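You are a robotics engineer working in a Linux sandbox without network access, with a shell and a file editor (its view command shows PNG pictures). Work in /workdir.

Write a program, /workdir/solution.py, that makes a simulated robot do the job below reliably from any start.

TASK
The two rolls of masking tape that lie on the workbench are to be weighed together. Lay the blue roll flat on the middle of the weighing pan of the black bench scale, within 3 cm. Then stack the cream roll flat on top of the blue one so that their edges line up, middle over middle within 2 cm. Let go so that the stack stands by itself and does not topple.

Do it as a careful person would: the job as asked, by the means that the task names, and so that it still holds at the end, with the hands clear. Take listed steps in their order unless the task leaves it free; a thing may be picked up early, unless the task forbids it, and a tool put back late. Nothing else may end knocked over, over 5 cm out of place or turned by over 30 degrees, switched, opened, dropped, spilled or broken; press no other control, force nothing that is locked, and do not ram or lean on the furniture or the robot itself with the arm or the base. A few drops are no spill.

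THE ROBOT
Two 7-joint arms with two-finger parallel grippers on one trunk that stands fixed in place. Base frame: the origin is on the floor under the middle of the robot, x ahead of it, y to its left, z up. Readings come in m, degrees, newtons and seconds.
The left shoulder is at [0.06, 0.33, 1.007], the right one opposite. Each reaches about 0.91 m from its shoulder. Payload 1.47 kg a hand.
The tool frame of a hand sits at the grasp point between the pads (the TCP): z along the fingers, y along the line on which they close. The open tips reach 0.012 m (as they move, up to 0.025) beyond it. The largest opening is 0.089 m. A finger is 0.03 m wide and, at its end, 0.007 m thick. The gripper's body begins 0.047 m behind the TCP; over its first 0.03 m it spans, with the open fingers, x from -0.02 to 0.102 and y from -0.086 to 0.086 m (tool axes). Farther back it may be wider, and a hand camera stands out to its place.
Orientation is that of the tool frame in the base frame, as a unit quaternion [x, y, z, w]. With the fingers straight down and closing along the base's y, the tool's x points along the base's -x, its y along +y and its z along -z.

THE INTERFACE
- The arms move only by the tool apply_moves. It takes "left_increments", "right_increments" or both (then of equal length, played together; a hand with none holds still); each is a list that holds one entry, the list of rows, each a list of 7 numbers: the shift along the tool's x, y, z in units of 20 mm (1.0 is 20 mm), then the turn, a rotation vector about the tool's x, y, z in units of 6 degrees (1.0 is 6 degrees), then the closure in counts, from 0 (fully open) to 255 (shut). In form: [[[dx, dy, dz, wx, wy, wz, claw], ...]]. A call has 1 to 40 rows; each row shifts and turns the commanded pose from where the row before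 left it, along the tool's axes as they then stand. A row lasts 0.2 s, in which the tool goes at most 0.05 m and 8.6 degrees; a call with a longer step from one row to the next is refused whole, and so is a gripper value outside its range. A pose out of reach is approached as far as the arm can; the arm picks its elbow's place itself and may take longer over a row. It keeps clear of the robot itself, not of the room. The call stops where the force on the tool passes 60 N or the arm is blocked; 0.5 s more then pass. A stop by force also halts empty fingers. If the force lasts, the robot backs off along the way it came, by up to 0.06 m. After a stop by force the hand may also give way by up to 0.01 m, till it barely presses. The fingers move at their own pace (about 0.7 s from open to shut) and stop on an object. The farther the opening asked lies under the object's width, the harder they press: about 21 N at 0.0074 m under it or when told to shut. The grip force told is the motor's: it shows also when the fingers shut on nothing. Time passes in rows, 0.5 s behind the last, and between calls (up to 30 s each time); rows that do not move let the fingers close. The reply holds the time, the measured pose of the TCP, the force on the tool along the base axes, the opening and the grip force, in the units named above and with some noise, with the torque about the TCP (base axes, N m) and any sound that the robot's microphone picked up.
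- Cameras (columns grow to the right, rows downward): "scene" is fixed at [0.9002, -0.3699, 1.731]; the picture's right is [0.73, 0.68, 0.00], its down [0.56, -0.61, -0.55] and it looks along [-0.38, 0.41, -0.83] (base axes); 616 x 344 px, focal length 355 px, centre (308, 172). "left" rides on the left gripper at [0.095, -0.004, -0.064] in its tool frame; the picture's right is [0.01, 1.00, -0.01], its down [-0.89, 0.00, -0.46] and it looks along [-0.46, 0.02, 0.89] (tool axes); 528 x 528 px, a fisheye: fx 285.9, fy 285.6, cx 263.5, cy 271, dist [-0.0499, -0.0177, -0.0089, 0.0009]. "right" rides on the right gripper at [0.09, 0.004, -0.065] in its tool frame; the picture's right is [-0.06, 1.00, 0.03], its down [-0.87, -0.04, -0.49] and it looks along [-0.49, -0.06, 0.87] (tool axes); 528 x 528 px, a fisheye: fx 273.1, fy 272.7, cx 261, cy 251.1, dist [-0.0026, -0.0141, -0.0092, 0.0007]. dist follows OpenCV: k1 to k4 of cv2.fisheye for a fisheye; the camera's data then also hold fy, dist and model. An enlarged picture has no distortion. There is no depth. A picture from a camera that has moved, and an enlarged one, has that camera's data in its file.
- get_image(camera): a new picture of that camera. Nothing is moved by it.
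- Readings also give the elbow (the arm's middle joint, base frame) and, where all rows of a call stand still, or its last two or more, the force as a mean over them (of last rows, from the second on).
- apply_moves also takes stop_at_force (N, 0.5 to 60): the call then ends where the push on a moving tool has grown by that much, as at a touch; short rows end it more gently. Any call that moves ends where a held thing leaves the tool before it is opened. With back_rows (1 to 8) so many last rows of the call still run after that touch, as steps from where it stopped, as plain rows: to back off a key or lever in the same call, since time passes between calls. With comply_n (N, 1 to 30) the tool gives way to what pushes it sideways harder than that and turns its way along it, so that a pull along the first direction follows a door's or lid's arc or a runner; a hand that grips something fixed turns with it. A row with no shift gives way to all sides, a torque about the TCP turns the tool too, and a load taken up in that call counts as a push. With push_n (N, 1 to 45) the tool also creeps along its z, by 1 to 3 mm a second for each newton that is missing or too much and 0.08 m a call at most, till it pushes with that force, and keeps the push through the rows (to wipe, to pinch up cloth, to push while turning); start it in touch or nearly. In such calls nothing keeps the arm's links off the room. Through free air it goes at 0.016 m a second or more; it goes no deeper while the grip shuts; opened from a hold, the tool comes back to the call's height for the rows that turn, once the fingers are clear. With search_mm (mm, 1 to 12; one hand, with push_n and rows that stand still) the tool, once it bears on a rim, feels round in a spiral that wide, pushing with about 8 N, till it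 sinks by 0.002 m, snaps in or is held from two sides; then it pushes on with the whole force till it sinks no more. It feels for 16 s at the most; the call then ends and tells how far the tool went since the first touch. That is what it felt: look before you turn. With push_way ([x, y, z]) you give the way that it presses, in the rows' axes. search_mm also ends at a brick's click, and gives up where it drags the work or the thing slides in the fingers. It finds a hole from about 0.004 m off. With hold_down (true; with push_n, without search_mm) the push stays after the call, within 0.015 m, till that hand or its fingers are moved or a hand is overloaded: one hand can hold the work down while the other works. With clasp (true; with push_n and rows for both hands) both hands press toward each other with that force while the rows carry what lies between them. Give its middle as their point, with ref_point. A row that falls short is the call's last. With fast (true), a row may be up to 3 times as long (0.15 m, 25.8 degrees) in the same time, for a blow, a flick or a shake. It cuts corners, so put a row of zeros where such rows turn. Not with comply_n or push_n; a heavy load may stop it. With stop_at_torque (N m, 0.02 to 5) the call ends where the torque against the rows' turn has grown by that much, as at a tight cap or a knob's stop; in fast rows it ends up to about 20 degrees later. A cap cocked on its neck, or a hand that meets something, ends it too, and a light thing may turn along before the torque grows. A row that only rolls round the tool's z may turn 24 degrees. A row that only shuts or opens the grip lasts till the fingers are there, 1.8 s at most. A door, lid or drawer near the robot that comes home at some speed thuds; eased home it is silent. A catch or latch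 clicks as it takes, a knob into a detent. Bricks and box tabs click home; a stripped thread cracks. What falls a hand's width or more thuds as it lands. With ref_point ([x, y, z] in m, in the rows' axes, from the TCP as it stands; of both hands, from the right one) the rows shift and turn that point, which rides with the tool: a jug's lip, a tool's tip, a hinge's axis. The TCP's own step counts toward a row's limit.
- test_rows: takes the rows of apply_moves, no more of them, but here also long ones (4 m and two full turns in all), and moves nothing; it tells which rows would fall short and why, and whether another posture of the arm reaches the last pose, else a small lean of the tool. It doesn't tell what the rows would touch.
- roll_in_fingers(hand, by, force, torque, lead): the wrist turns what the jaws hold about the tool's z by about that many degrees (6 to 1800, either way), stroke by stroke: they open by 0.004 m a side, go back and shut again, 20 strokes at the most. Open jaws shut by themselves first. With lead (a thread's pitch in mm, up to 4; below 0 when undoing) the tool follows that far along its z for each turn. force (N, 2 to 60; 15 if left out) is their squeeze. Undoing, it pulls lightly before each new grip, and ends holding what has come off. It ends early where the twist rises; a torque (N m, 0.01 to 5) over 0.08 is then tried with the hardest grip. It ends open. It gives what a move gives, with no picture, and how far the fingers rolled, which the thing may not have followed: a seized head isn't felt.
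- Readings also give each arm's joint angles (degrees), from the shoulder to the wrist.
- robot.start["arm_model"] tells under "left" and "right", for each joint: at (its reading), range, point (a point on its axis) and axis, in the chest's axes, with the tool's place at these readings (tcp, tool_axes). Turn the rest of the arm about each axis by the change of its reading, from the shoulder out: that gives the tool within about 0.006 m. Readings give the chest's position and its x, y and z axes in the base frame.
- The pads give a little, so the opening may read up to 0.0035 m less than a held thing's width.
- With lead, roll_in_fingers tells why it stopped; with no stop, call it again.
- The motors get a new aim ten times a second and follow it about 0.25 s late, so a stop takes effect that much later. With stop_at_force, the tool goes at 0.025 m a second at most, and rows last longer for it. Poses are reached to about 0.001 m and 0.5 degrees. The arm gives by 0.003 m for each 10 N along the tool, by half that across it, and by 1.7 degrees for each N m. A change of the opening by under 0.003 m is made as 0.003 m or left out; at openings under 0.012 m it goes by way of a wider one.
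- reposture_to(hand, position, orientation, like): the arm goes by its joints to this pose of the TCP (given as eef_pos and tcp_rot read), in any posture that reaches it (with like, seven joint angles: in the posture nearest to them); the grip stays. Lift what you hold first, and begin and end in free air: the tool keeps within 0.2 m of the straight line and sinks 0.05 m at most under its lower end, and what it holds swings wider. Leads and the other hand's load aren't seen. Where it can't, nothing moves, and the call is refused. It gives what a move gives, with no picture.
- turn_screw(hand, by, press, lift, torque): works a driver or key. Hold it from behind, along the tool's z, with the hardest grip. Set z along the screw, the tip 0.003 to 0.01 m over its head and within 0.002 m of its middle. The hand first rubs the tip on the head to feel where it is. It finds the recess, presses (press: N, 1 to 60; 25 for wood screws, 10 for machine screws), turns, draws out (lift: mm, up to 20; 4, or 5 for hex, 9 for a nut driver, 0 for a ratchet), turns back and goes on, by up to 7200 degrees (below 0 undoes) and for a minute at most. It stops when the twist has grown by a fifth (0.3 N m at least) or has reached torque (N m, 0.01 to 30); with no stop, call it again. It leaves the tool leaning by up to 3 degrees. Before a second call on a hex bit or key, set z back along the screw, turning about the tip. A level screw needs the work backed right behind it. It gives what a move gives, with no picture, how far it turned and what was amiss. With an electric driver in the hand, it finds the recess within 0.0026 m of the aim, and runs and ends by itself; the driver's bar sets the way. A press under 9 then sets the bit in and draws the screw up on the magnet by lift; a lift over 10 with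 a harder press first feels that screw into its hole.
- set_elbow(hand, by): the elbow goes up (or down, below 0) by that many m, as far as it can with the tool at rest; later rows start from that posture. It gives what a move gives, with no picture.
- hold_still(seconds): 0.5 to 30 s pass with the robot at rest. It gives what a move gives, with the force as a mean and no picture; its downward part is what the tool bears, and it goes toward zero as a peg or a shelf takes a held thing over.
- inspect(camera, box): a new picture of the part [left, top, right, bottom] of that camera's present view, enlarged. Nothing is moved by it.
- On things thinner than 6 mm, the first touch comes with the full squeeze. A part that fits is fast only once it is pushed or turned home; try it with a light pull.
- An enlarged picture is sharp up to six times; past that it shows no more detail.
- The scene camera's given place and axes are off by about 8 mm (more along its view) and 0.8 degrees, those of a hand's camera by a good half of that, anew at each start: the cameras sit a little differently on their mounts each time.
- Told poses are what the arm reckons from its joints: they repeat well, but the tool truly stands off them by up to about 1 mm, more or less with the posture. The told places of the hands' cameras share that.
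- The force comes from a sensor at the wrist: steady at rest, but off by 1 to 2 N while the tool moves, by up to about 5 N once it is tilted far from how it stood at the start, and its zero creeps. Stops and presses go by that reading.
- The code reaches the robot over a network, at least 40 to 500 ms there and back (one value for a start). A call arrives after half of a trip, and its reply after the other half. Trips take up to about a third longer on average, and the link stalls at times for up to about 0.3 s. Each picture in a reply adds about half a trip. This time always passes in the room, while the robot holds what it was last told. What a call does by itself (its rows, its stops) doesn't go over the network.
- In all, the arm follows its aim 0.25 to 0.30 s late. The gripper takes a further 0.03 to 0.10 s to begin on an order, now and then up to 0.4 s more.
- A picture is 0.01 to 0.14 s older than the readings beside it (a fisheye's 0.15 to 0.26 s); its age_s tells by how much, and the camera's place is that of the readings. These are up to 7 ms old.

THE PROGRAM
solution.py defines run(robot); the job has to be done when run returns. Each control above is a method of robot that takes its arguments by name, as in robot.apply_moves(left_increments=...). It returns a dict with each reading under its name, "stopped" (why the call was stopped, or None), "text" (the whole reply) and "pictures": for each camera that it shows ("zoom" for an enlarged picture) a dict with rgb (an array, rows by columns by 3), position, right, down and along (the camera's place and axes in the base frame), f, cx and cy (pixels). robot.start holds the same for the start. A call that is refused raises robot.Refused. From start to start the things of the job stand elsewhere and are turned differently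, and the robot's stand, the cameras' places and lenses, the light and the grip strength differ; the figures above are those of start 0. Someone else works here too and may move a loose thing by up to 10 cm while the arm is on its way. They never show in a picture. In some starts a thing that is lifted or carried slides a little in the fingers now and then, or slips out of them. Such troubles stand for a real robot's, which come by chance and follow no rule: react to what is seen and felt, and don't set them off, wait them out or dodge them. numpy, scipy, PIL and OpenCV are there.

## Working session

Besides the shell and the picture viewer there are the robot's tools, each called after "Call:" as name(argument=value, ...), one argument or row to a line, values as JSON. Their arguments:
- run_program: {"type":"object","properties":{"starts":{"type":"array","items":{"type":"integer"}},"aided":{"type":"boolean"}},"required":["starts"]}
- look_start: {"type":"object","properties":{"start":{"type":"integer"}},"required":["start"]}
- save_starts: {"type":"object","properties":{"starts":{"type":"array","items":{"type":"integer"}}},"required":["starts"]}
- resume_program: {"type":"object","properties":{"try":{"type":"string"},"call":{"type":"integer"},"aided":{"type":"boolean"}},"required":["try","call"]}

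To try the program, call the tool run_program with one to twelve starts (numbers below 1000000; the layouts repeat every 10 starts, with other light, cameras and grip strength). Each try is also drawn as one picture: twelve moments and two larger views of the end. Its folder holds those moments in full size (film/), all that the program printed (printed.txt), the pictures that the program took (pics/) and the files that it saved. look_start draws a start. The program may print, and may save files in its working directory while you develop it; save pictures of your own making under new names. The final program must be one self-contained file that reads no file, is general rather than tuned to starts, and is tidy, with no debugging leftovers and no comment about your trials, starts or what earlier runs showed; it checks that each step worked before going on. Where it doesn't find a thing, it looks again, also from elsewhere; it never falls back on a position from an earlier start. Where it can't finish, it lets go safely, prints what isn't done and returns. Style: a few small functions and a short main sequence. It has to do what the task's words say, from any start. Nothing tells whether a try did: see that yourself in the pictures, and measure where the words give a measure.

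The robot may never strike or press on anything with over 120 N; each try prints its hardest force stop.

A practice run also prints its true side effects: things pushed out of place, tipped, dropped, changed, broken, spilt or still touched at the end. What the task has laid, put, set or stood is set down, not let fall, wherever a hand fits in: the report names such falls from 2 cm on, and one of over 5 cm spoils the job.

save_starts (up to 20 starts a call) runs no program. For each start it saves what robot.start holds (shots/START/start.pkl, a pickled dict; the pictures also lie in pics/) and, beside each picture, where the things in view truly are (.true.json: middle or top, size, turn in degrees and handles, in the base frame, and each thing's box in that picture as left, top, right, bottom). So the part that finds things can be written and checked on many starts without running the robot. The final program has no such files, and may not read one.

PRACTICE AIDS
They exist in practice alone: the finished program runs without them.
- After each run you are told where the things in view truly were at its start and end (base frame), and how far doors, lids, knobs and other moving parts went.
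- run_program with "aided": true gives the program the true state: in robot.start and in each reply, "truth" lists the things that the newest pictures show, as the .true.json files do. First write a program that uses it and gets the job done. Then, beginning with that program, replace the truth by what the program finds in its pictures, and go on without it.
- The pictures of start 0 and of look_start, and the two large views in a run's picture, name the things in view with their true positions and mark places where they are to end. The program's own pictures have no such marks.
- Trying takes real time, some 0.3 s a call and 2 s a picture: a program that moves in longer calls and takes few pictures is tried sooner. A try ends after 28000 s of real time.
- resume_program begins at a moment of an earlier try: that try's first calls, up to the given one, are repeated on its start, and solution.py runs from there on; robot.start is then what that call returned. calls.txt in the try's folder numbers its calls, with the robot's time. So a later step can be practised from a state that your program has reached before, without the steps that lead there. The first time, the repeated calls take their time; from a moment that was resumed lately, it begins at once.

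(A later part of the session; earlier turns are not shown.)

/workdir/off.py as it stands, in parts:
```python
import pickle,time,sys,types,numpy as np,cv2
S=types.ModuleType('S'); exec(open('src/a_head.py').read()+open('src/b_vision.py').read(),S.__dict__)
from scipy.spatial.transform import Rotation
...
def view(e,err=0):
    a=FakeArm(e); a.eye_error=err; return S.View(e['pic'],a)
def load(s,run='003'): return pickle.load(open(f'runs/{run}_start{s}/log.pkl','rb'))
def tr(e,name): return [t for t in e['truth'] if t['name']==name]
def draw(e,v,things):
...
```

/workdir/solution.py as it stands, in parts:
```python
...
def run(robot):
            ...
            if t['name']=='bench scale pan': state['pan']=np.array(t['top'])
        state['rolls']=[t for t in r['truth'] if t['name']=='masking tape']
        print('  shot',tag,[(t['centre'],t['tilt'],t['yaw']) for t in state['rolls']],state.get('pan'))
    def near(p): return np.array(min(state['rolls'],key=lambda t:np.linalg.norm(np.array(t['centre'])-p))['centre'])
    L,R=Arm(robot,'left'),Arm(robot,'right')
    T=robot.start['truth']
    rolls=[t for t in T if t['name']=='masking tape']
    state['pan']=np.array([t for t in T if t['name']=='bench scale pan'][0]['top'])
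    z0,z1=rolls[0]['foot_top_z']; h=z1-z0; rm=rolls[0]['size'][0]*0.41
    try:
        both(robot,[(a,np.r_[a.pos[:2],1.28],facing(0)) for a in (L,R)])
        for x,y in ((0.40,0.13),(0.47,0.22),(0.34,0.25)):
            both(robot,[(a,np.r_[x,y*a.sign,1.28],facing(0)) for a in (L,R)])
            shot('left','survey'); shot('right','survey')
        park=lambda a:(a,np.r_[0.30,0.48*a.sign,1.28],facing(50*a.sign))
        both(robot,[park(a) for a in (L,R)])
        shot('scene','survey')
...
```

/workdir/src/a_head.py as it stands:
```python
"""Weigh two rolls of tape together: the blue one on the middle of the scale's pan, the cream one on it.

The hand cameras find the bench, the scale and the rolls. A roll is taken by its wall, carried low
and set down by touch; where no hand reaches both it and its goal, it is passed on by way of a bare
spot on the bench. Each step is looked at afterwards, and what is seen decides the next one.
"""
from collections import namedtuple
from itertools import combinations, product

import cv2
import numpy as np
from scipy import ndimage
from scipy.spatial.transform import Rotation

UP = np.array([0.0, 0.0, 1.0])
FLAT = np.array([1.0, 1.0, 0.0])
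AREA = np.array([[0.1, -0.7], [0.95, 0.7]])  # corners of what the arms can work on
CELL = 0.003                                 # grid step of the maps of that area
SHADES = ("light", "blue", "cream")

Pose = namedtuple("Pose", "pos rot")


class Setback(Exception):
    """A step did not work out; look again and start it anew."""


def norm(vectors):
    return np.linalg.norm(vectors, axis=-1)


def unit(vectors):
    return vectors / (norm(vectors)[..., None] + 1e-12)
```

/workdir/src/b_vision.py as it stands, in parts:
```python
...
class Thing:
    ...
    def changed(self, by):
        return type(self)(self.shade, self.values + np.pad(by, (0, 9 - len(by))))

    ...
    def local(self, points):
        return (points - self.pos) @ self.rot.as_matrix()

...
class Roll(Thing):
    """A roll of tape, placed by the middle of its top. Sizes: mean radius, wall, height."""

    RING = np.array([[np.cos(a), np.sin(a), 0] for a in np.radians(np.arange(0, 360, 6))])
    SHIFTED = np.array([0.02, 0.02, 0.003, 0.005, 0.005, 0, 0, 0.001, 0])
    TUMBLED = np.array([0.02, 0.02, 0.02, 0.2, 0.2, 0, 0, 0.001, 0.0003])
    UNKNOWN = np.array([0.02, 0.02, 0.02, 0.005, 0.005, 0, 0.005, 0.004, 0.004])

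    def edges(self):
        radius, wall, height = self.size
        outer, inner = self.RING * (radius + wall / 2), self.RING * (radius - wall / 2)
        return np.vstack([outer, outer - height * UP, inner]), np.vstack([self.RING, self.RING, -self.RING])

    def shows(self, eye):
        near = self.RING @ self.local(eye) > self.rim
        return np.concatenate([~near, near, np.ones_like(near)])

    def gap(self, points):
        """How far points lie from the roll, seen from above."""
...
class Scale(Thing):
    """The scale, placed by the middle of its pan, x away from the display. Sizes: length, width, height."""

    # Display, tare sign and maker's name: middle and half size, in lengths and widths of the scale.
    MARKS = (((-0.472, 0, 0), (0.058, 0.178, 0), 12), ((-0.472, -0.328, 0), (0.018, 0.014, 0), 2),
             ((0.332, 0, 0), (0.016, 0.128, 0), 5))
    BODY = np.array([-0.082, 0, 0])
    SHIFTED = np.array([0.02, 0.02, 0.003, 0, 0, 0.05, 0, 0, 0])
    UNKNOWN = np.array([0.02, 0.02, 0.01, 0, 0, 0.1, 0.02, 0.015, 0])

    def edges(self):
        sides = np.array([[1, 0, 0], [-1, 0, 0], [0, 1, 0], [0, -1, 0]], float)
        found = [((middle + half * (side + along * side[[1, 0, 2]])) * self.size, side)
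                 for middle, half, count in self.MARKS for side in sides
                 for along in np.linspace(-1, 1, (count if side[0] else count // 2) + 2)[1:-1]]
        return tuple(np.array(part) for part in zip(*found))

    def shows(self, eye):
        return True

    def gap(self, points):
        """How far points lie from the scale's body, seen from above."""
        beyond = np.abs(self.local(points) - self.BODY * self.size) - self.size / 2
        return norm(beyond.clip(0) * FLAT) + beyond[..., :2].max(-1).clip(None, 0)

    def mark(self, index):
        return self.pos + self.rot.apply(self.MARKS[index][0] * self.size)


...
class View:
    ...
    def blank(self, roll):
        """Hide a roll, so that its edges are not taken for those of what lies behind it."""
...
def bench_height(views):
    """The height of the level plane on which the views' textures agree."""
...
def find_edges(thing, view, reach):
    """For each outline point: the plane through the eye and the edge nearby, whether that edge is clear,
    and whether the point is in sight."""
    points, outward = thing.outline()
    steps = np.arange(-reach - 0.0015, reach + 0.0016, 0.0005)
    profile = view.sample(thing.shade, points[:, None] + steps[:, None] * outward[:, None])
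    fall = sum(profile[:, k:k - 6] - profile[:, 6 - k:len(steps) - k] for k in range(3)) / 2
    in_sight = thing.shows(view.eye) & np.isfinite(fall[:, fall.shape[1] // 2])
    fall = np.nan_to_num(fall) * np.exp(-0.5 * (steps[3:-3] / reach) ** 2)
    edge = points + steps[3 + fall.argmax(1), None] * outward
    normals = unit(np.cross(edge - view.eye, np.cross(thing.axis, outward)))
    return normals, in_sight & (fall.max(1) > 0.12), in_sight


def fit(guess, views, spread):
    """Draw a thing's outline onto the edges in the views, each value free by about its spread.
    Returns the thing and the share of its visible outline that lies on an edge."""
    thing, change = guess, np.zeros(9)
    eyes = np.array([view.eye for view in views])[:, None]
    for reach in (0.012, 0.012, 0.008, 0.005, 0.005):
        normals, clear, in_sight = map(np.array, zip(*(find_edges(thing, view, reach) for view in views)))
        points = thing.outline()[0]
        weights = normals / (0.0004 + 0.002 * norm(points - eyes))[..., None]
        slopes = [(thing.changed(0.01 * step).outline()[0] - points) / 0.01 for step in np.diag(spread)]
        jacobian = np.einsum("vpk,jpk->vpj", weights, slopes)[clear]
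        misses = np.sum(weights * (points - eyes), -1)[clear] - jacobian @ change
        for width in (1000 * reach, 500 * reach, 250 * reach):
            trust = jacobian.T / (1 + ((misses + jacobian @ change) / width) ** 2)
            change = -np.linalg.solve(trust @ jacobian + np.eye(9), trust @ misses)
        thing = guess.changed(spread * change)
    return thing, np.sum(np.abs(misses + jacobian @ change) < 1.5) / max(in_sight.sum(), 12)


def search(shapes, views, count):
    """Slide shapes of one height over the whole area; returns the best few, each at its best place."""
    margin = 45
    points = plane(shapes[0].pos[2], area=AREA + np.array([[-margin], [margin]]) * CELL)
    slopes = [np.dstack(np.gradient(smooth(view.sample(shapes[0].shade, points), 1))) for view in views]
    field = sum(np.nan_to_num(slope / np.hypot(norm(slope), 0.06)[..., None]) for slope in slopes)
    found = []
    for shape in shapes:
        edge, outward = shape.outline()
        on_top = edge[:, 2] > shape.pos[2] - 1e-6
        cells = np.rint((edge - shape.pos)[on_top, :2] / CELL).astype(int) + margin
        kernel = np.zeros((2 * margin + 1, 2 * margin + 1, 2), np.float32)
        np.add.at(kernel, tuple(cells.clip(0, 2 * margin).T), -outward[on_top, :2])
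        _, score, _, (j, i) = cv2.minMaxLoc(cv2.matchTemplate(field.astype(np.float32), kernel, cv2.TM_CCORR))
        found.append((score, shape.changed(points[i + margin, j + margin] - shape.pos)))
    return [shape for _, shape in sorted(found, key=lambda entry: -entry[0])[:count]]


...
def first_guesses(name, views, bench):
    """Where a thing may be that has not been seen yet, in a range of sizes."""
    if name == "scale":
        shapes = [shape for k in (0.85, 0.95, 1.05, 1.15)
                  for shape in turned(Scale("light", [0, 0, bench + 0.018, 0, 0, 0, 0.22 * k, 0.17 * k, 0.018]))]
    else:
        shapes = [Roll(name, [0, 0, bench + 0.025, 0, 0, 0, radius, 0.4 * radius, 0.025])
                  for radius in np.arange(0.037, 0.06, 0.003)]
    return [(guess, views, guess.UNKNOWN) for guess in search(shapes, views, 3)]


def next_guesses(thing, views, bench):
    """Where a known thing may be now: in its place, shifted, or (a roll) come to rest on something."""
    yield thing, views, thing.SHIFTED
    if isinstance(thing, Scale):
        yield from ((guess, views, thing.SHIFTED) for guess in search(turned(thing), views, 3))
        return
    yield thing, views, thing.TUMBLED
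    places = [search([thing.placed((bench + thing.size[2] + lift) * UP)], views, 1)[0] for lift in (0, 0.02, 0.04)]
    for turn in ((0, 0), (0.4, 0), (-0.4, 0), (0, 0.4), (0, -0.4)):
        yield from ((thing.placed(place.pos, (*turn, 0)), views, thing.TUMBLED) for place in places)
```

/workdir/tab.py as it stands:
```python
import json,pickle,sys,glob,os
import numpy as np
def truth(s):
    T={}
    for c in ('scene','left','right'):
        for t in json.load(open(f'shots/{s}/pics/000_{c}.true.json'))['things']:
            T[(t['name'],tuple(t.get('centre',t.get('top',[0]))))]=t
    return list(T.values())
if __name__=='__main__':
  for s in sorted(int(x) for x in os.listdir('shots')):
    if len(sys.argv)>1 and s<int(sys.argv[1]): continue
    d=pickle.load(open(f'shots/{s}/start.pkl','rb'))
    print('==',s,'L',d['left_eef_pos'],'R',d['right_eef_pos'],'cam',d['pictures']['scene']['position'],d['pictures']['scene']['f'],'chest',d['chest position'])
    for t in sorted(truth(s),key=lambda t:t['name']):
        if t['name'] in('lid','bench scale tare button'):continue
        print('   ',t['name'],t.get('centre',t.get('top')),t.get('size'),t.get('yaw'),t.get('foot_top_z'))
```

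View /workdir/pics/a.png

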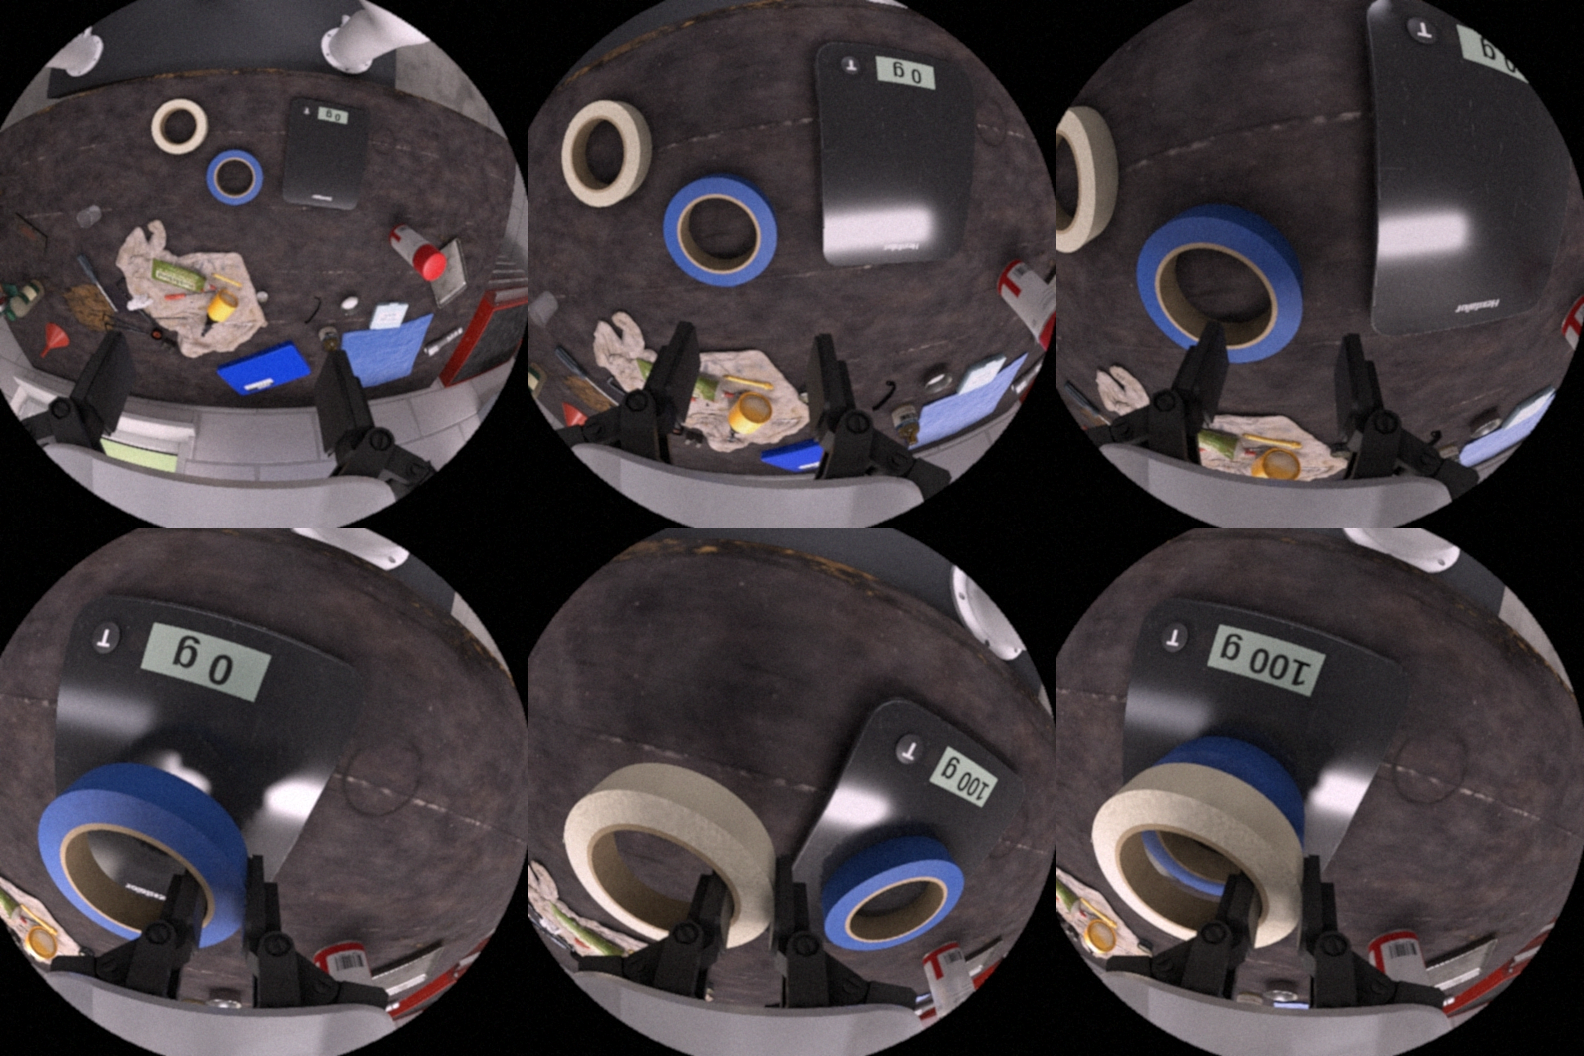

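```bash
cd /workdir && df -h . | tail -1 && python3 - <<'EOF'
import pickle
s=pickle.load(open('shots/0/start.pkl','rb'))
print(s.keys())
for a in ('left','right'):
    m=s['arm_model'][a]
    print(a,type(m), m if not isinstance(m,dict) else {k:v for k,v in m.items()})
EOF
grep -h "both \[ *0.3 " runs/003_start*/printed.txt | cut -c1-150 | head -30; python3 tab.py | cut -c1-230 | head -24
```

```text
/dev/vda        252G  1.8G   80G   3% /
dict_keys(['stopped', 'text', 'time', 'left_eef_pos', 'left_tcp_rot', 'left_contact_force', 'left_wrist_torque', 'left_width', 'left_finger_force', 'left_joint angles', 'left_elbow', 'right_eef_pos', 'right_tcp_rot', 'right_contact_force', 'right_wrist_torque', 'right_width', 'right_finger_force', 'right_joint angles', 'right_elbow', 'chest position', 'chest axes', 'pictures', 'arm_model'])
left <class 'dict'> {'at': [69.82, -34.64, -28.09, 115.84, -15.55, 95.29, -135.33], 'range': [[-175.0, 175.0], [-116.0, 118.0], [-175.0, 175.0], [-3.0, 181.0], [-175.0, 175.0], [-95.0, 178.0], [-175.0, 175.0]], 'point': [[0.06, 0.33, 0.0], [0.06, 0.33, 0.0], [0.0025, 0.4863, 0.2411], [0.0389, 0.4591, 0.2674], [0.2913, 0.2392, 0.3735], [0.2913, 0.2392, 0.3735], [0.3454, 0.1857, 0.2765]], 'axis': [[0.0, 0.0, -1.0], [0.9386, 0.345, 0.0], [0.1961, -0.5335, -0.8228], [0.6944, 0.668, -0.2676], [-0.7086, 0.6995, -0.0927], [0.7026, 0.7116, -0.0008], [0.0002, 0.0009, 1.0]], 'slides': [False, False, False, False, False, False, False], 'tcp': [0.3453, 0.1856, 0.1267], 'tool_axes': [[-1.0, -0.0006, 0.0002], [-0.0006, 1.0, -0.001], [-0.0002, -0.0009, -1.0]]}
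right <class 'dict'> {'at': [59.54, -15.94, -20.5, 91.27, -5.61, 103.78, -141.31], 'range': [[-175.0, 175.0], [-116.0, 118.0], [-175.0, 175.0], [-3.0, 181.0], [-175.0, 175.0], [-95.0, 178.0], [-175.0, 175.0]], 'point': [[0.06, -0.33, 0.0], [0.06, -0.33, 0.0], [0.0192, -0.3994, 0.2817], [0.059, -0.3679, 0.2952], [0.3103, -0.1784, 0.451], [0.3103, -0.1784, 0.451], [0.3696, -0.1312, 0.3538]], 'axis': [[0.0, 0.0, 1.0], [-0.862, 0.507, 0.0], [-0.1392, -0.2367, 0.9615], [-0.6366, 0.7652, 0.0962], [0.7614, 0.6038, 0.2358], [-0.6216, 0.7834, 0.0012], [-0.0027, -0.0006, -1.0]], 'slides': [False, False, False, False, False, False, False], 'tcp': [0.3692, -0.1313, 0.204], 'tool_axes': [[-1.0, 0.0045, 0.0027], [0.0045, 1.0, -0.0006], [-0.0027, -0.0006, -1.0]]}
left both [0.3  0.48 1.28] [0.3005 0.4804 1.2798] None [46.4, -35.8, -36.2, 81.6, -24.8, 125.9, -129.5] [-0.0119, 0.4499, 1.269]
right both [ 0.3  -0.48  1.28] [ 0.3    -0.4804  1.2802] None [34.4, -31.6, -33.4, 82.6, -20.0, 122.9, -136.1] [-0.02, -0.42, 1.28]
left both [0.3  0.48 1.28] [0.299  0.4801 1.2796] None [42.3, -34.6, -35.0, 82.4, -23.4, 124.8, -131.8] [-0.0171, 0.4399, 1.273]
right both [ 0.3  -0.48  1.28] [ 0.3005 -0.4797  1.2804] None [6.9, -24.9, -22.1, 83.6, -10.4, 119.0, -148.7] [-0.0161, -0.3589, 1.293]
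left both [0.3  0.48 1.28] [0.2995 0.4798 1.2799] None [32.4, -31.3, -32.6, 83.0, -19.2, 122.4, -136.8] [-0.0209, 0.4148, 1.28]
left both [0.3  0.48 1.28] [0.3008 0.4804 1.2796] None [20.6, -27.4, -28.7, 83.2, -14.7, 120.5, -142.9] [-0.0189, 0.3869, 1.2879]
right both [ 0.3  -0.48  1.28] [ 0.3013 -0.4803  1.2803] None [41.5, -33.4, -35.5, 81.6, -22.8, 124.7, -132.9] [-0.0139, -0.4359, 1.2751]
right both [ 0.3  -0.48  1.28] [ 0.2997 -0.4795  1.28  ] None [29.7, -30.1, -31.8, 82.9, -18.2, 122.0, -138.3] [-0.021, -0.408, 1.2831]
left both [0.3  0.48 1.28] [0.3    0.4802 1.279 ] None [6.9, -25.2, -22.2, 84.1, -10.4, 118.8, -148.1] [-0.018, 0.3591, 1.2929]
right both [ 0.3  -0.48  1.28] [ 0.2993 -0.4791  1.2795] None [0.8, -24.2, -18.9, 84.1, -8.6, 118.6, -150.8] [-0.0149, -0.3481, 1.295]
left both [0.3  0.48 1.28] [0.3007 0.4809 1.2801] None [-3.0, -23.4, -17.1, 83.8, -7.5, 118.3, -152.3] [-0.0111, 0.3419, 1.2959]
left both [0.3  0.48 1.28] [0.3003 0.4793 1.2805] None [35.5, -31.8, -33.5, 82.4, -20.5, 123.2, -135.8] [-0.019, 0.4222, 1.2789]
right both [ 0.3  -0.48  1.28] [ 0.2998 -0.481   1.2807] None [-2.6, -23.5, -17.4, 83.7, -7.6, 118.4, -152.2] [-0.0121, -0.3421, 1.296]
left both [0.3  0.48 1.28] [0.3004 0.4806 1.28  ] None [28.2, -29.4, -31.6, 82.7, -17.6, 121.9, -139.3] [-0.019, 0.4037, 1.2838]
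left both [0.3  0.48 1.28] [0.2998 0.4803 1.2796] None [20.2, -27.6, -28.3, 83.4, -14.8, 120.5, -142.8] [-0.0202, 0.386, 1.2881]
left both [0.3  0.48 1.28] [0.3007 0.4806 1.2799] None [32.1, -30.6, -33.0, 82.5, -18.9, 122.5, -137.2] [-0.019, 0.4131, 1.2819]
right both [ 0.3  -0.48  1.28] [ 0.2999 -0.481   1.2799] None [59.2, -41.8, -36.3, 80.8, -31.5, 130.3, -121.1] [0.003, -0.487, 1.2541]
left both [0.3  0.48 1.28] [0.3003 0.4795 1.2808] None [23.2, -28.0, -29.4, 82.9, -15.9, 121.1, -141.3] [-0.019, 0.392, 1.287]
left both [0.3  0.48 1.28] [0.2998 0.4806 1.2797] None [16.6, -26.9, -26.7, 83.6, -13.7, 119.9, -144.7] [-0.02, 0.379, 1.2889]
left both [0.3  0.48 1.28] [0.2988 0.4799 1.2798] None [29.7, -30.2, -31.8, 82.9, -18.4, 122.2, -138.0] [-0.0209, 0.4079, 1.2829]
right both [ 0.3  -0.48  1.28] [ 0.301  -0.4808  1.28  ] None [23.1, -28.0, -29.8, 82.9, -15.5, 120.9, -141.9] [-0.019, -0.3921, 1.2871]
right both [ 0.3  -0.48  1.28] [ 0.3007 -0.4809  1.2789] None [7.5, -25.2, -22.7, 84.0, -10.5, 118.7, -148.8] [-0.018, -0.3612, 1.2929]
left both [0.3  0.48 1.28] [0.3    0.4798 1.2807] None [18.3, -26.8, -27.6, 83.0, -14.0, 120.5, -143.9] [-0.018, 0.3821, 1.29]
left both [0.3  0.48 1.28] [0.3024 0.482  1.2805] None [23.0, -27.4, -30.1, 82.4, -15.5, 121.0, -142.5] [-0.0169, 0.391, 1.288]
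left both [0.3  0.48 1.28] [0.3004 0.4812 1.2801] None [0.7, -23.7, -19.1, 83.6, -8.6, 118.7, -151.2] [-0.012, 0.348, 1.295]
right both [ 0.3  -0.48  1.28] [ 0.2998 -0.4802  1.28  ] None [45.9, -35.8, -36.0, 81.8, -24.6, 125.7, -129.7] [-0.013, -0.4499, 1.2689]
right both [ 0.3  -0.48  1.28] [ 0.2987 -0.4793  1.2792] None [53.6, -39.4, -36.3, 81.6, -28.4, 128.3, -124.4] [-0.0059, -0.4719, 1.2599]
left both [0.3  0.48 1.28] [0.3012 0.4802 1.2805] None [-25.4, -21.5, -4.1, 83.6, -1.5, 117.9, -159.7] [0.0049, 0.308, 1.2989]
left both [0.3  0.48 1.28] [0.3002 0.4802 1.2801] None [-115.4, -37.9, 36.4, 81.2, 27.4, 127.5, 162.5] [0.151, 0.2111, 1.2639]
right both [ 0.3  -0.48  1.28] [ 0.3001 -0.4808  1.2807] None [0.7, -23.6, -19.2, 83.3, -8.5, 118.9, -151.1] [-0.012, -0.348, 1.2949]
== 0 L [0.3454, 0.1855, 1.1337] R [0.3691, -0.1315, 1.2109] cam [ 0.9002 -0.3699  1.731 ] 355.1 chest [-0.0001, -0.0, 1.0071]
    bench scale [0.644, 0.248, 0.938] [0.18, 0.233, 0.019] -89.0 [0.928, 0.947]
    bench scale pan [0.663, 0.248, 0.947] [0.155, 0.148] -89.0 None
    deionised water bottle [0.628, 0.491, 1.06] [0.079, 0.079, 0.265] -62.0 [0.928, 1.193]
    masking tape [0.605, 0.072, 0.941] [0.119, 0.119, 0.026] 4.0 [0.928, 0.954]
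    masking tape [0.687, -0.177, 0.941] [0.119, 0.119, 0.026] -134.0 [0.928, 0.954]
== 1 L [0.3734, 0.1166, 1.2298] R [0.3194, -0.2261, 1.1487] cam [ 0.965  -0.4336  1.615 ] 365.4 chest [0.0, 0.0001, 1.0069]
    bench scale [0.659, 0.137, 0.939] [0.181, 0.234, 0.019] -90.0 [0.929, 0.948]
    bench scale pan [0.678, 0.137, 0.948] [0.155, 0.149] -90.0 None
    masking tape [0.733, -0.145, 0.942] [0.119, 0.119, 0.027] 9.0 [0.929, 0.956]
    masking tape [0.588, -0.24, 0.942] [0.119, 0.119, 0.027] 154.0 [0.929, 0.956]
    motor oil bottle [0.612, 0.362, 1.05] [0.119, 0.058, 0.243] -94.0 [0.929, 1.172]
== 2 L [0.3627, 0.2871, 1.13] R [0.4629, -0.0164, 1.1136] cam [0.8078 0.3479 1.4475] 457.2 chest [0.0001, 0.0001, 1.007]
    bench scale [0.329, 0.28, 0.84] [0.16, 0.207, 0.017] -90.0 [0.832, 0.849]
    bench scale pan [0.346, 0.28, 0.849] [0.137, 0.132] -90.0 None
    black pump head [0.718, 0.077, 0.856] [0.045, 0.036, 0.112] 24.0 [0.832, 0.879]
    crumpled tissue [0.723, -0.128, 0.839] None None None
    jointing paste tube [0.628, -0.004, 0.844] [0.035, 0.053, 0.151] -104.0 [0.82, 0.869]
    masking tape [0.391, 0.107, 0.843] [0.105, 0.105, 0.023] 98.0 [0.832, 0.855]
    masking tape [0.296, -0.005, 0.843] [0.105, 0.105, 0.023] -52.0 [0.832, 0.855]
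    measuring beaker [0.483, -0.219, 0.855] [0.041, 0.04, 0.047] -45.0 [0.832, 0.879]
    oil can trigger [0.747, 0.063, 0.88] None None None
    oily rag [0.698, 0.017, 0.834] None None None
    penetrating oil can [0.478, 0.495, 0.903] [0.062, 0.062, 0.144] 168.0 [0.832, 0.975]Exception ignored on flushing sys.stdout:
BrokenPipeError: [Errno 32] Broken pipe
```

```bash
cd /workdir && cp solution.py gather.py && python3 - <<'EOF'
import re
p='src/b_vision.py'; s=open(p).read()
s=s.replace('''    UNKNOWN = np.array([0.02, 0.02, 0.02, 0.005, 0.005, 0, 0.005, 0.004, 0.004])''','''    UNKNOWN = np.array([0.02, 0.02, 0.003, 0.005, 0.005, 0, 0.004, 0.003, 0])''')
s=s.replace('''0.2, 0.2, 0, 0, 0.001, 0.0003])''','''0.2, 0.2, 0, 0, 0.001, 0])''')
s=s.replace('''    def shows(self, eye):
        near = self.RING @ self.local(eye) > self.rim
        return np.concatenate([~near, near, np.ones_like(near)])
''','''    def shows(self, eye):
        """The far rim and the hole; also the near foot of the blue roll, whose hue holds up in shadow."""
        near = self.RING @ self.local(eye) > self.rim
        return np.concatenate([~near, near & (self.shade == "blue"), np.ones_like(near)])
''')
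s=s.replace('''UNKNOWN = np.array([0.02, 0.02, 0.01, 0, 0, 0.1, 0.02, 0.015, 0])''','''UNKNOWN = np.array([0.02, 0.02, 0.003, 0, 0, 0.1, 0.02, 0.015, 0])''')
s=s.replace('''    fall = np.nan_to_num(fall) * np.exp(-0.5 * (steps[3:-3] / reach) ** 2)
''','''    fall = np.nan_to_num(fall) * (profile[:, :-6] > 0.2) * np.exp(-0.5 * (steps[3:-3] / reach) ** 2)
''')
s=s.replace('''    return thing, np.sum(np.abs(misses + jacobian @ change) < 1.5) / max(in_sight.sum(), 12)
''','''    share = np.sum(np.abs(misses + jacobian @ change) < 1.5) / max(in_sight.sum(), 16)
    return thing, share * np.all(np.abs(change) < 3.5)
''')
s=s.replace('''    return [shape for _, shape in sorted(found, key=lambda entry: -entry[0])[:count]]
''','''    ranked = [shape for _, shape in sorted(found, key=lambda entry: -entry[0])]
    return [a for i, a in enumerate(ranked) if all(norm(a.pos - b.pos) > 0.02 for b in ranked[:i])][:4]
''')
s=s.replace('def search(shapes, views, count):','def search(shapes, views):').replace('search(shapes, views, 3)','search(shapes, views)').replace('views, 3))','views))').replace('views, 1)[0]','views)[0]')
s=s.replace('radius, 0.4 * radius, 0.025])','radius, 0.38 * radius, 0.49 * radius])')
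open(p,'w').write(s)
EOF
cat > t2.py <<'EOF'
from off import *
ims=[]
def true_of(e,name):
    if name=='scale':
        p=tr(e,'bench scale pan'); return np.array(p[0]['top']) if p else None
    r=tr(e,'masking tape')
    if len(r)<2: return None
    r=r[0 if name=='blue' else 1]; return np.array([*r['centre'][:2],r['foot_top_z'][1]])
for s in map(int,sys.argv[1:]):
    log=load(s); rolls=tr(log[0],'masking tape'); z=rolls[0]['foot_top_z'][0]
    err={}; V={}
    for cam in ('left','right'):
        v=[view(e) for e in log[:6] if e['cam']==cam]; err[cam]=z-S.bench_height(v)
        V[cam]=[view(e,err[cam]) for e in log[:6] if e['cam']==cam]
    T={}; out=f'== {s} '
    for name in ('blue','cream','scale'):
        R=sorted([S.fit(*g) for cam in V for g in S.first_guesses(name,V[cam],z)],key=lambda r:-r[1])
        T[name]=R[0][0]; t=true_of(log[0],name)
        out+=f"{name} {R[0][1]:.2f} {np.rint(1000*(T[name].pos-t))} {1000*T[name].size} false {max([r[1] for r in R if S.norm(r[0].pos-t)>0.03],default=0):.2f} | "
    print(out); k=0
    for i,e in enumerate(log):
        if e['tag'] in ('survey','end'): continue
        v=view(e,err[e['cam']]); out=f"{i:2} {e['tag']:6} {e['cam'][0]}"; got=[]
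        tt={n:true_of(e,n) for n in T}
        for name in sorted([n for n in T if tt[n] is not None],key=lambda n:-tt[n][2]):
            g=T[name].changed(tt[name]-T[name].pos+[0.005,-0.005,0])
            a,sh=S.fit(g,[v],g.SHIFTED); out+=f" | {name[0]} {sh:.2f} {np.rint(1000*(a.pos-tt[name])).astype(int)}"
            if name!='scale':
                b,sb=S.fit(g,[v],g.TUMBLED); out+=f" T {sb:.2f} {np.rint(1000*(b.pos-tt[name])).astype(int)} {b.tilt:.0f}"
                if sh>0.6: v.blank(a)
            got.append(a)
        print(out)
        if e['tag'] in('held','placed'): ims.append(draw(e,v,got))
ims=ims[-6:]
cv2.imwrite('pics/a.png',np.vstack([np.hstack(ims[i:i+3]) for i in (0,3)])[...,::-1])
EOF
python3 t2.py 1 5 2
```

```text
== 1 blue 1.00 [ 5.  4. -3.] [53.2 15.5 27. ] false 0.10 | cream 1.00 [ 9.  5. -5.] [49.8 23.8 24. ] false 1.00 | scale 0.95 [-1.  7.  0.] [233.  186.3  18. ] false 0.64 | 
 7 hover  r | b 1.00 [ 4 -1 -1] T 1.00 [ 4 -2 -2] 1 | c 0.89 [ 1 -2  2] T 0.89 [ 1 -1  2] 1 | s 0.00 [ 5 -5  0]
 8 low    r | b 1.00 [ 3 -3 -3] T 1.00 [ 3 -3 -3] 1 | c 0.00 [ 0 -2  0] T 0.00 [ 1 -2  1] 1 | s 0.00 [ 5 -5  0]
 9 held   r | b 1.00 [ 3 -5 -1] T 1.00 [ 3 -5 -1] 1 | c 0.00 [ 1 -2  2] T 0.00 [1 0 3] 1 | s 0.00 [ 5 -5  0]
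10 held   r | b 1.00 [6 2 0] T 1.00 [6 2 0] 1 | c 0.00 [ 4 -1  1] T 0.00 [ 4 -1  1] 1 | s 0.00 [ 5 -5  0]
11 held   r | b 1.00 [5 1 0] T 1.00 [ 5  1 -1] 1 | c 0.99 [4 0 1] T 0.99 [4 1 1] 0 | s 0.44 [1 5 2]
12 placed r | b 1.00 [ 5  2 -3] T 1.00 [ 6  2 -3] 1 | c 0.99 [3 1 0] T 0.99 [3 1 0] 0 | s 0.86 [0 2 3]
13 hover  l | b 1.00 [ 6  7 -8] T 1.00 [ 7  7 -9] 1 | c 1.00 [ 2  9 -3] T 1.00 [  9   3 -13] 3 | s 0.78 [ 1  7 -2]
14 low    l | b 1.00 [ 6  7 -9] T 1.00 [  6   7 -10] 1 | c 0.00 [ 5 -5  0] T 0.00 [ 5 -5  0] 0 | s 0.00 [ 5 -5  0]
15 held   l | b 1.00 [ 5  7 -7] T 1.00 [ 5  7 -7] 1 | c 0.00 [ 5 -5  0] T 0.00 [ 5 -5  0] 0 | s 0.00 [ 5 -5  0]
16 held   l | b 1.00 [ 2  8 -7] T 1.00 [ 2  8 -7] 1 | c 0.00 [ 5 -5  0] T 0.00 [ 5 -5  0] 0 | s 0.00 [ 5 -5  0]
17 held   l | b 1.00 [ 2  9 -6] T 1.00 [ 2  9 -6] 1 | c 0.00 [ 5 -5  0] T 0.00 [ 5 -5  0] 0 | s 0.89 [-1  8 -7]
18 placed l | b 0.91 [  3   7 -10] T 0.92 [  3   8 -11] 2 | c 0.00 [ 5 -5  0] T 0.00 [ 5 -5  0] 0 | s 0.93 [ 0  9 -7]
19 hover  r | b 0.00 [ 5 -5  0] T 0.00 [ 5 -5  0] 0 | c 0.95 [ 2 -1  2] T 0.96 [ 2 -1  2] 0 | s 0.00 [ 5 -5  0]
20 low    r | b 0.00 [ 5 -5  0] T 0.00 [ 5 -5  0] 0 | c 0.00 [ 2 -1  1] T 0.00 [ 2 -1  1] 1 | s 0.00 [ 5 -5  0]
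21 held   r | c 0.84 [ 2 -2  1] T 0.76 [ 5  0 -1] 4 | b 0.00 [ 5 -5  0] T 0.00 [ 5 -5  0] 0 | s 0.00 [ 5 -5  0]
22 held   r | c 0.41 [ -1 -12   7] T 0.60 [ 3 -5 -1] 4 | b 0.00 [ 5 -5  0] T 0.00 [ 5 -5  0] 0 | s 0.00 [ 5 -5  0]
23 held   r | c 0.45 [ -2 -12   7] T 0.63 [ 2 -5 -1] 4 | b 0.75 [ 1 11  0] T 0.75 [-3  5 11] 11 | s 0.50 [1 8 1]
24 placed r | b 1.00 [1 2 2] T 1.00 [2 3 2] 1 | c 0.96 [1 0 2] T 0.96 [1 0 2] 1 | s 0.86 [0 2 3]
25 hover  l | b 1.00 [ 3  7 -3] T 1.00 [ 5  9 -6] 2 | c 1.00 [ 2  7 -4] T 1.00 [ 2  7 -5] 1 | s 0.74 [-1  5  1]
26 low    l | b 0.75 [-6  0  1] T 0.69 [-2 -2  1] 4 | c 0.96 [ 2  7 -6] T 0.96 [ 2  7 -6] 1 | s 0.00 [ 5 -5  0]
27 held   l | c 0.00 [ 2  5 -5] T 1.00 [ 5  5 -6] 3 | b 0.19 [12  0  0] T 0.19 [0 1 2] 3 | s 0.00 [ 5 -5  0]
28 held   l | c 0.00 [-1  6 -5] T 1.00 [ 3  6 -7] 3 | b 0.00 [ 5 -5  0] T 0.00 [ 5 -5  0] 0 | s 0.00 [ 5 -5  0]
29 held   l | c 1.00 [ 0  6 -5] T 1.00 [ 3  7 -7] 3 | b 1.00 [ 1  9 -8] T 1.00 [ 1  9 -9] 2 | s 0.93 [-1  9 -7]
30 placed l | c 0.92 [ 0  7 -4] T 0.91 [ 0  7 -4] 1 | b 0.79 [-1  8 -2] T 1.00 [  1   7 -13] 8 | s 0.45 [ -1 -20  -1]
== 5 blue 1.00 [-2.  3. -1.] [51.9 16.  27. ] false 0.00 | cream 1.00 [227. 112.  -1.] [41.3  5.4 19.6] false 1.00 | scale 0.97 [-6. -2. -4.] [228.1 175.8  18. ] false 0.90 | 
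 7 hover  r | b 0.99 [-5  0 -6] T 0.99 [-5  0 -7] 1 | c 0.00 [ 5 -5  0] T 0.00 [ 5 -5  0] 0 | s 0.00 [ 5 -5  0]
 8 low    r | b 1.00 [-5  0 -6] T 1.00 [-5  0 -7] 1 | c 0.00 [ 5 -5  0] T 0.00 [ 5 -5  0] 0 | s 0.00 [ 5 -5  0]
 9 held   r | b 1.00 [-4  0 -5] T 1.00 [-4  0 -6] 1 | c 0.00 [ 5 -5  0] T 0.00 [ 5 -5  0] 0 | s 0.00 [ 5 -5  0]
10 held   r | b 1.00 [-4 -2 -6] T 1.00 [-4 -2 -6] 1 | c 0.00 [ 5 -5  0] T 0.00 [ 5 -5  0] 0 | s 0.00 [ 5 -5  0]
11 held   r | b 1.00 [-4 -3 -6] T 1.00 [-4 -3 -6] 1 | c 0.00 [ 5 -5  0] T 0.00 [ 5 -5  0] 0 | s 0.93 [-6 -5 -5]
12 placed r | b 0.98 [-4 -3 -6] T 0.99 [-4 -3 -7] 1 | c 0.00 [ 5 -5  0] T 0.00 [ 5 -5  0] 0 | s 0.93 [-5 -4 -4]
13 hover  l | b 1.00 [-4 -1  0] T 1.00 [-4 -3 -2] 6 | c 0.00 [-19  17  29] T 0.00 [-19  18  30] 0 | s 0.93 [-5  0  1]
14 low    l | b 0.00 [ 5 -5  0] T 0.00 [ 5 -5  0] 0 | c 0.00 [-16   9  16] T 0.00 [-17   9  16] 0 | s 0.00 [ 5 -5  0]
15 held   l | c 0.00 [-17  10   8] T 0.53 [-45  44  37] 15 | b 0.00 [ 5 -5  0] T 0.00 [ 5 -5  0] 0 | s 0.00 [ 5 -5  0]
16 held   l | c 0.00 [-14  14   9] T 0.63 [-34  53  45] 14 | b 0.98 [ 0  5 -5] T 1.00 [ 1  7 -6] 1 | s 0.93 [-3  5 -4]
17 held   l | c 0.00 [-15  14   9] T 0.63 [-37  58  40] 14 | b 0.00 [-5  6 -4] T 0.52 [ -4   5 -10] 9 | s 0.93 [-3  4 -3]
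18 placed l | c 0.00 [-20  15  28] T 0.00 [-21  16  29] 0 | b 0.20 [-1  2 -4] T 0.31 [-27  20  61] 34 | s 0.88 [-2  4  0]
== 2 blue 0.99 [ 0. -5. -1.] [46.5 14.6 24. ] false 0.24 | cream 1.00 [ 95. 107.  -2.] [37.1  4.6 18.1] false 1.00 | scale 0.98 [-1. -5. -2.] [204.3 158.7  18. ] false 0.71 | 
 7 hover  l | b 1.00 [ 2 -1  3] T 1.00 [ 2 -1  2] 1 | c 0.00 [ 3 25 34] T 0.00 [ 3 27 36] 1 | s 0.89 [1 0 6]
 8 low    l | b 1.00 [ 2 -3  2] T 1.00 [ 2 -3  2] 1 | c 0.00 [ 2 16 15] T 0.00 [-8 79 64] 11 | s 0.86 [ 1 -1  5]
 9 held   l | b 1.00 [ 3 -3  2] T 1.00 [ 3 -3  2] 1 | c 0.00 [ 2 18 16] T 0.00 [-7 75 61] 10 | s 1.00 [1 0 4]
10 held   l | b 1.00 [ 4 -2  1] T 1.00 [ 4 -2  1] 0 | c 0.00 [ 5 -5  0] T 0.00 [ 5 -5  0] 0 | s 0.96 [ 1 -1  5]
11 held   l | b 1.00 [ 4 -2  2] T 1.00 [ 4 -2  2] 1 | c 0.00 [ 5 -5  0] T 0.00 [ 5 -5  0] 0 | s 0.98 [ 0 -1  3]
12 placed l | b 0.93 [ 2 -1  2] T 0.94 [ 3 -1  1] 2 | c 0.56 [ 0 -3  0] T 0.56 [ 0 -5 -2] 1 | s 0.95 [-1  0  5]
13 hover  l | b 0.98 [ 2 -1  5] T 0.97 [2 1 4] 2 | c 0.00 [-8 12 36] T 0.00 [-9 12 37] 0 | s 0.84 [ 0 -1  4]
14 low    l | b 0.81 [6 5 1] T 0.81 [-3 -3  3] 8 | c 0.00 [-9 12 22] T 0.00 [-9 12 22] 0 | s 0.12 [5 5 0]
15 held   l | c 0.00 [-9 12 14] T 0.81 [-16  63  47] 15 | b 0.75 [8 6 1] T 0.69 [ 0 -2  6] 2 | s 0.00 [ 5 -5  0]
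16 held   l | c 0.00 [-15   2  14] T 0.72 [-54  31  42] 16 | b 1.00 [3 0 4] T 1.00 [3 0 4] 1 | s 0.93 [1 0 5]
17 held   l | c 0.00 [-15   2  14] T 0.74 [-51  29  45] 13 | b 0.00 [-1 -1  3] T 0.61 [ 1 -1 -1] 5 | s 0.92 [ 0 -1  4]
18 placed l | c 0.00 [-21   4  33] T 0.00 [-23   4  35] 0 | b 0.20 [ 3 -2 -2] T 0.00 [-21   4  33] 31 | s 0.93 [-1  1  6]
```

View /workdir/pics/a.png

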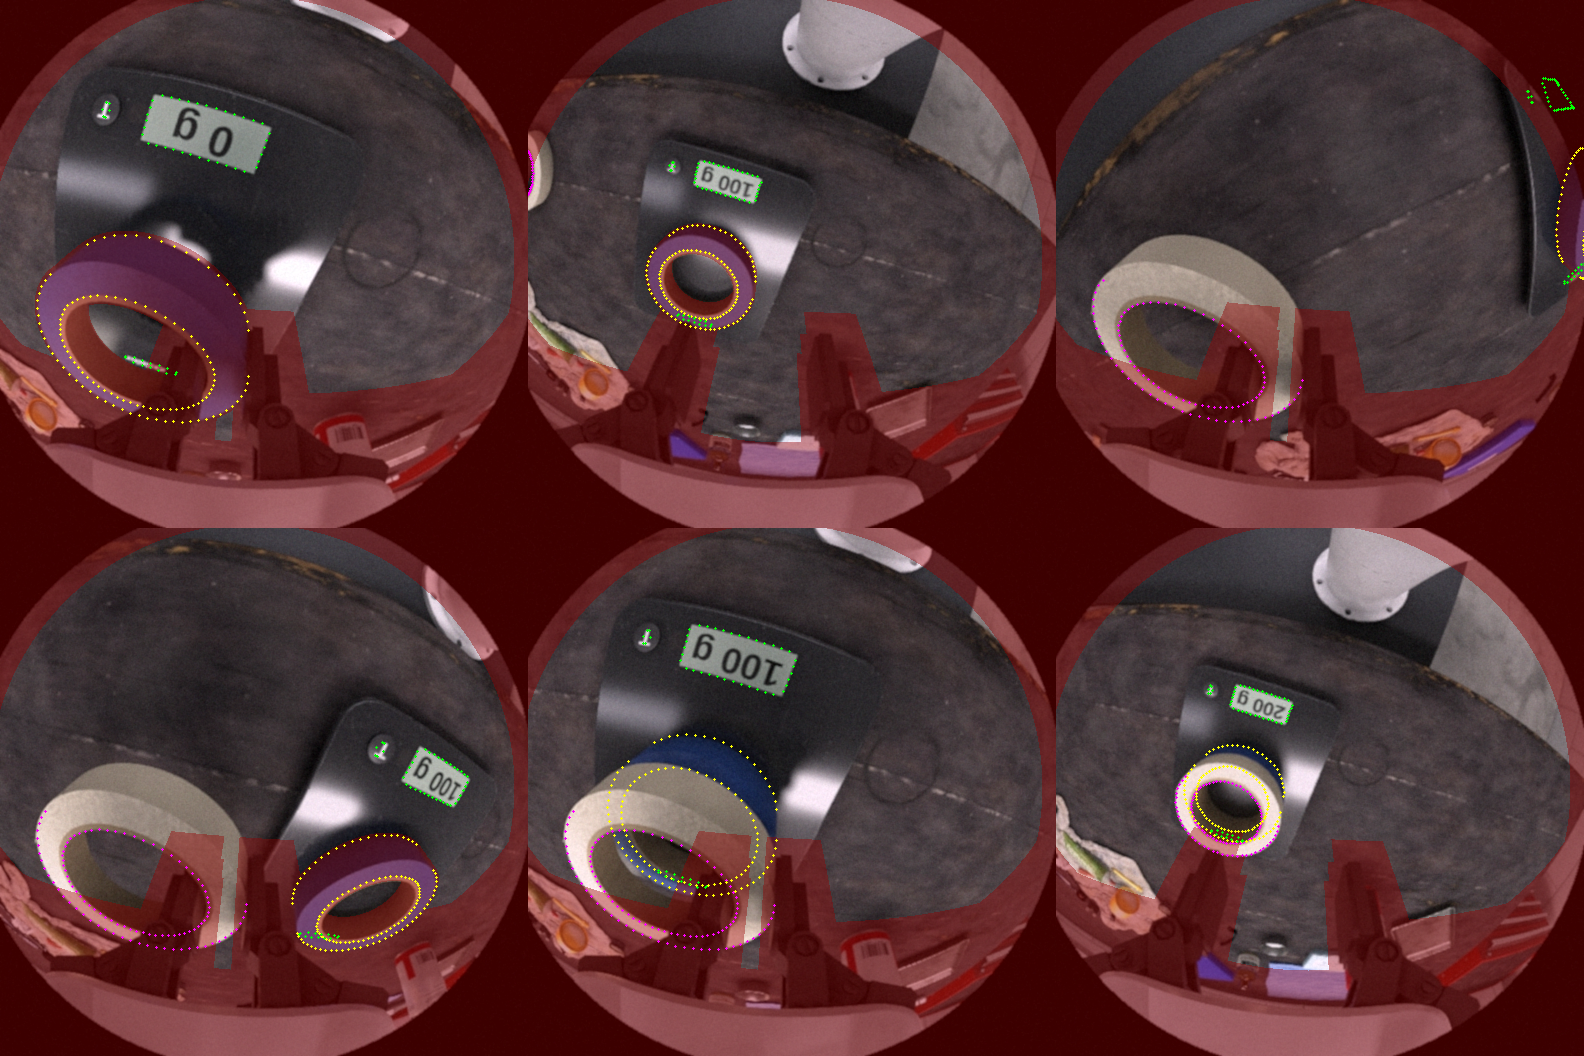

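```bash
cd /workdir && python3 - <<'EOF'
p='src/b_vision.py'; s=open(p).read()
s=s.replace('''    def shows(self, eye):
        """The far rim and the hole; also the near foot of the blue roll, whose hue holds up in shadow."""
        near = self.RING @ self.local(eye) > self.rim
        return np.concatenate([~near, near & (self.shade == "blue"), np.ones_like(near)])
''','''    def shows(self, eye, contrast):
        """The hole and the rim count; on the near side the foot instead, where it is the clearer edge."""
        top, foot, _ = contrast.reshape(3, -1)
        by_foot = (self.RING @ self.local(eye) > self.rim) & (foot > top)
        return np.concatenate([~by_foot, by_foot, np.ones_like(by_foot)])

    def plausible(self):
        return 0.2 < self.size[1] / self.size[0] < 0.6
''')
s=s.replace('''    def shows(self, eye):
        return True
''','''    def shows(self, eye, contrast):
        return True

    def plausible(self):
        return 0.6 < self.size[1] / self.size[0] < 0.95
''')
s=s.replace('''    in_sight = thing.shows(view.eye) & np.isfinite(fall[:, fall.shape[1] // 2])
    fall = np.nan_to_num(fall) * (profile[:, :-6] > 0.2) * np.exp(-0.5 * (steps[3:-3] / reach) ** 2)
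''','''    in_sight = np.isfinite(fall[:, fall.shape[1] // 2])
    fall = np.nan_to_num(fall) * (profile[:, :-6] > 0.2) * np.exp(-0.5 * (steps[3:-3] / reach) ** 2)
    in_sight &= thing.shows(view.eye, fall.max(1))
''')
s=s.replace('share * np.all(np.abs(change) < 3.5)','share * thing.plausible()')
s=s.replace('SHIFTED = np.array([0.02, 0.02, 0.003, 0.005, 0.005, 0, 0, 0.001, 0])','SHIFTED = np.array([0.02, 0.02, 0.003, 0.005, 0.005, 0, 0, 0.002, 0.0005])')
s=s.replace('0.2, 0.2, 0, 0, 0.001, 0])','0.2, 0.2, 0, 0, 0.002, 0.0005])')
open(p,'w').write(s)
s=open('t2.py').read()
s=s.replace("if sh>0.6: v.blank(a)","if sh>0.6: v.blank(a)\n                if sh>0.85 and e['tag'] in ('low','held'): T[name]=a; out+=f' {1000*a.size[1:]}'")
s=s.replace("        print(out)\n        if","        print(' | '.join(o for o in out.split(' | ') if ' 0.00 [ 5 -5' not in o))\n        if")
s=s.replace("false {max([r[1] for r in R if S.norm(r[0].pos-t)>0.03],default=0):.2f}","false {[(round(float(r[1]),2),np.rint(1000*(r[0].pos-t)[:2]).tolist()) for r in R if S.norm(r[0].pos-t)>0.03][:1]}")
open('t2.py','w').write(s)
EOF
python3 t2.py 5 2 1
```

```text
== 5 blue 1.00 [-2.  3. -1.] [52.2 16.6 27. ] false [] | cream 0.99 [-2.  6. -0.] [49.2 21.  24. ] false [(0.3, [641.0, 151.0])] | scale 0.97 [-6. -2. -4.] [228.1 175.8  18. ] false [(0.9, [-220.0, 3.0])] | 
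 7 hover  r | b 0.95 [-5  0 -7] T 0.96 [-5  0 -8] 1 | c 0.88 [-4  2  0] T 0.81 [ -6  -2 -20] 23
 8 low    r | b 0.98 [-5  0 -7] T 0.99 [-5  0 -7] 1 [16.4 26.7]
 9 held   r | b 1.00 [-4  0 -6] T 1.00 [-4  1 -6] 1 [16.3 26.7]Traceback (most recent call last):
  File "/workdir/t2.py", line 34, in <module>
    if e['tag'] in('held','placed'): ims.append(draw(e,v,got))
                                                ~~~~^^^^^^^^^
  File "/workdir/off.py", line 26, in draw
    p,_=t.outline(); p=p[np.ones(len(p),bool)&t.shows(v.eye)]
                                              ~~~~~~~^^^^^^^
TypeError: Roll.shows() missing 1 required positional argument: 'contrast'
```

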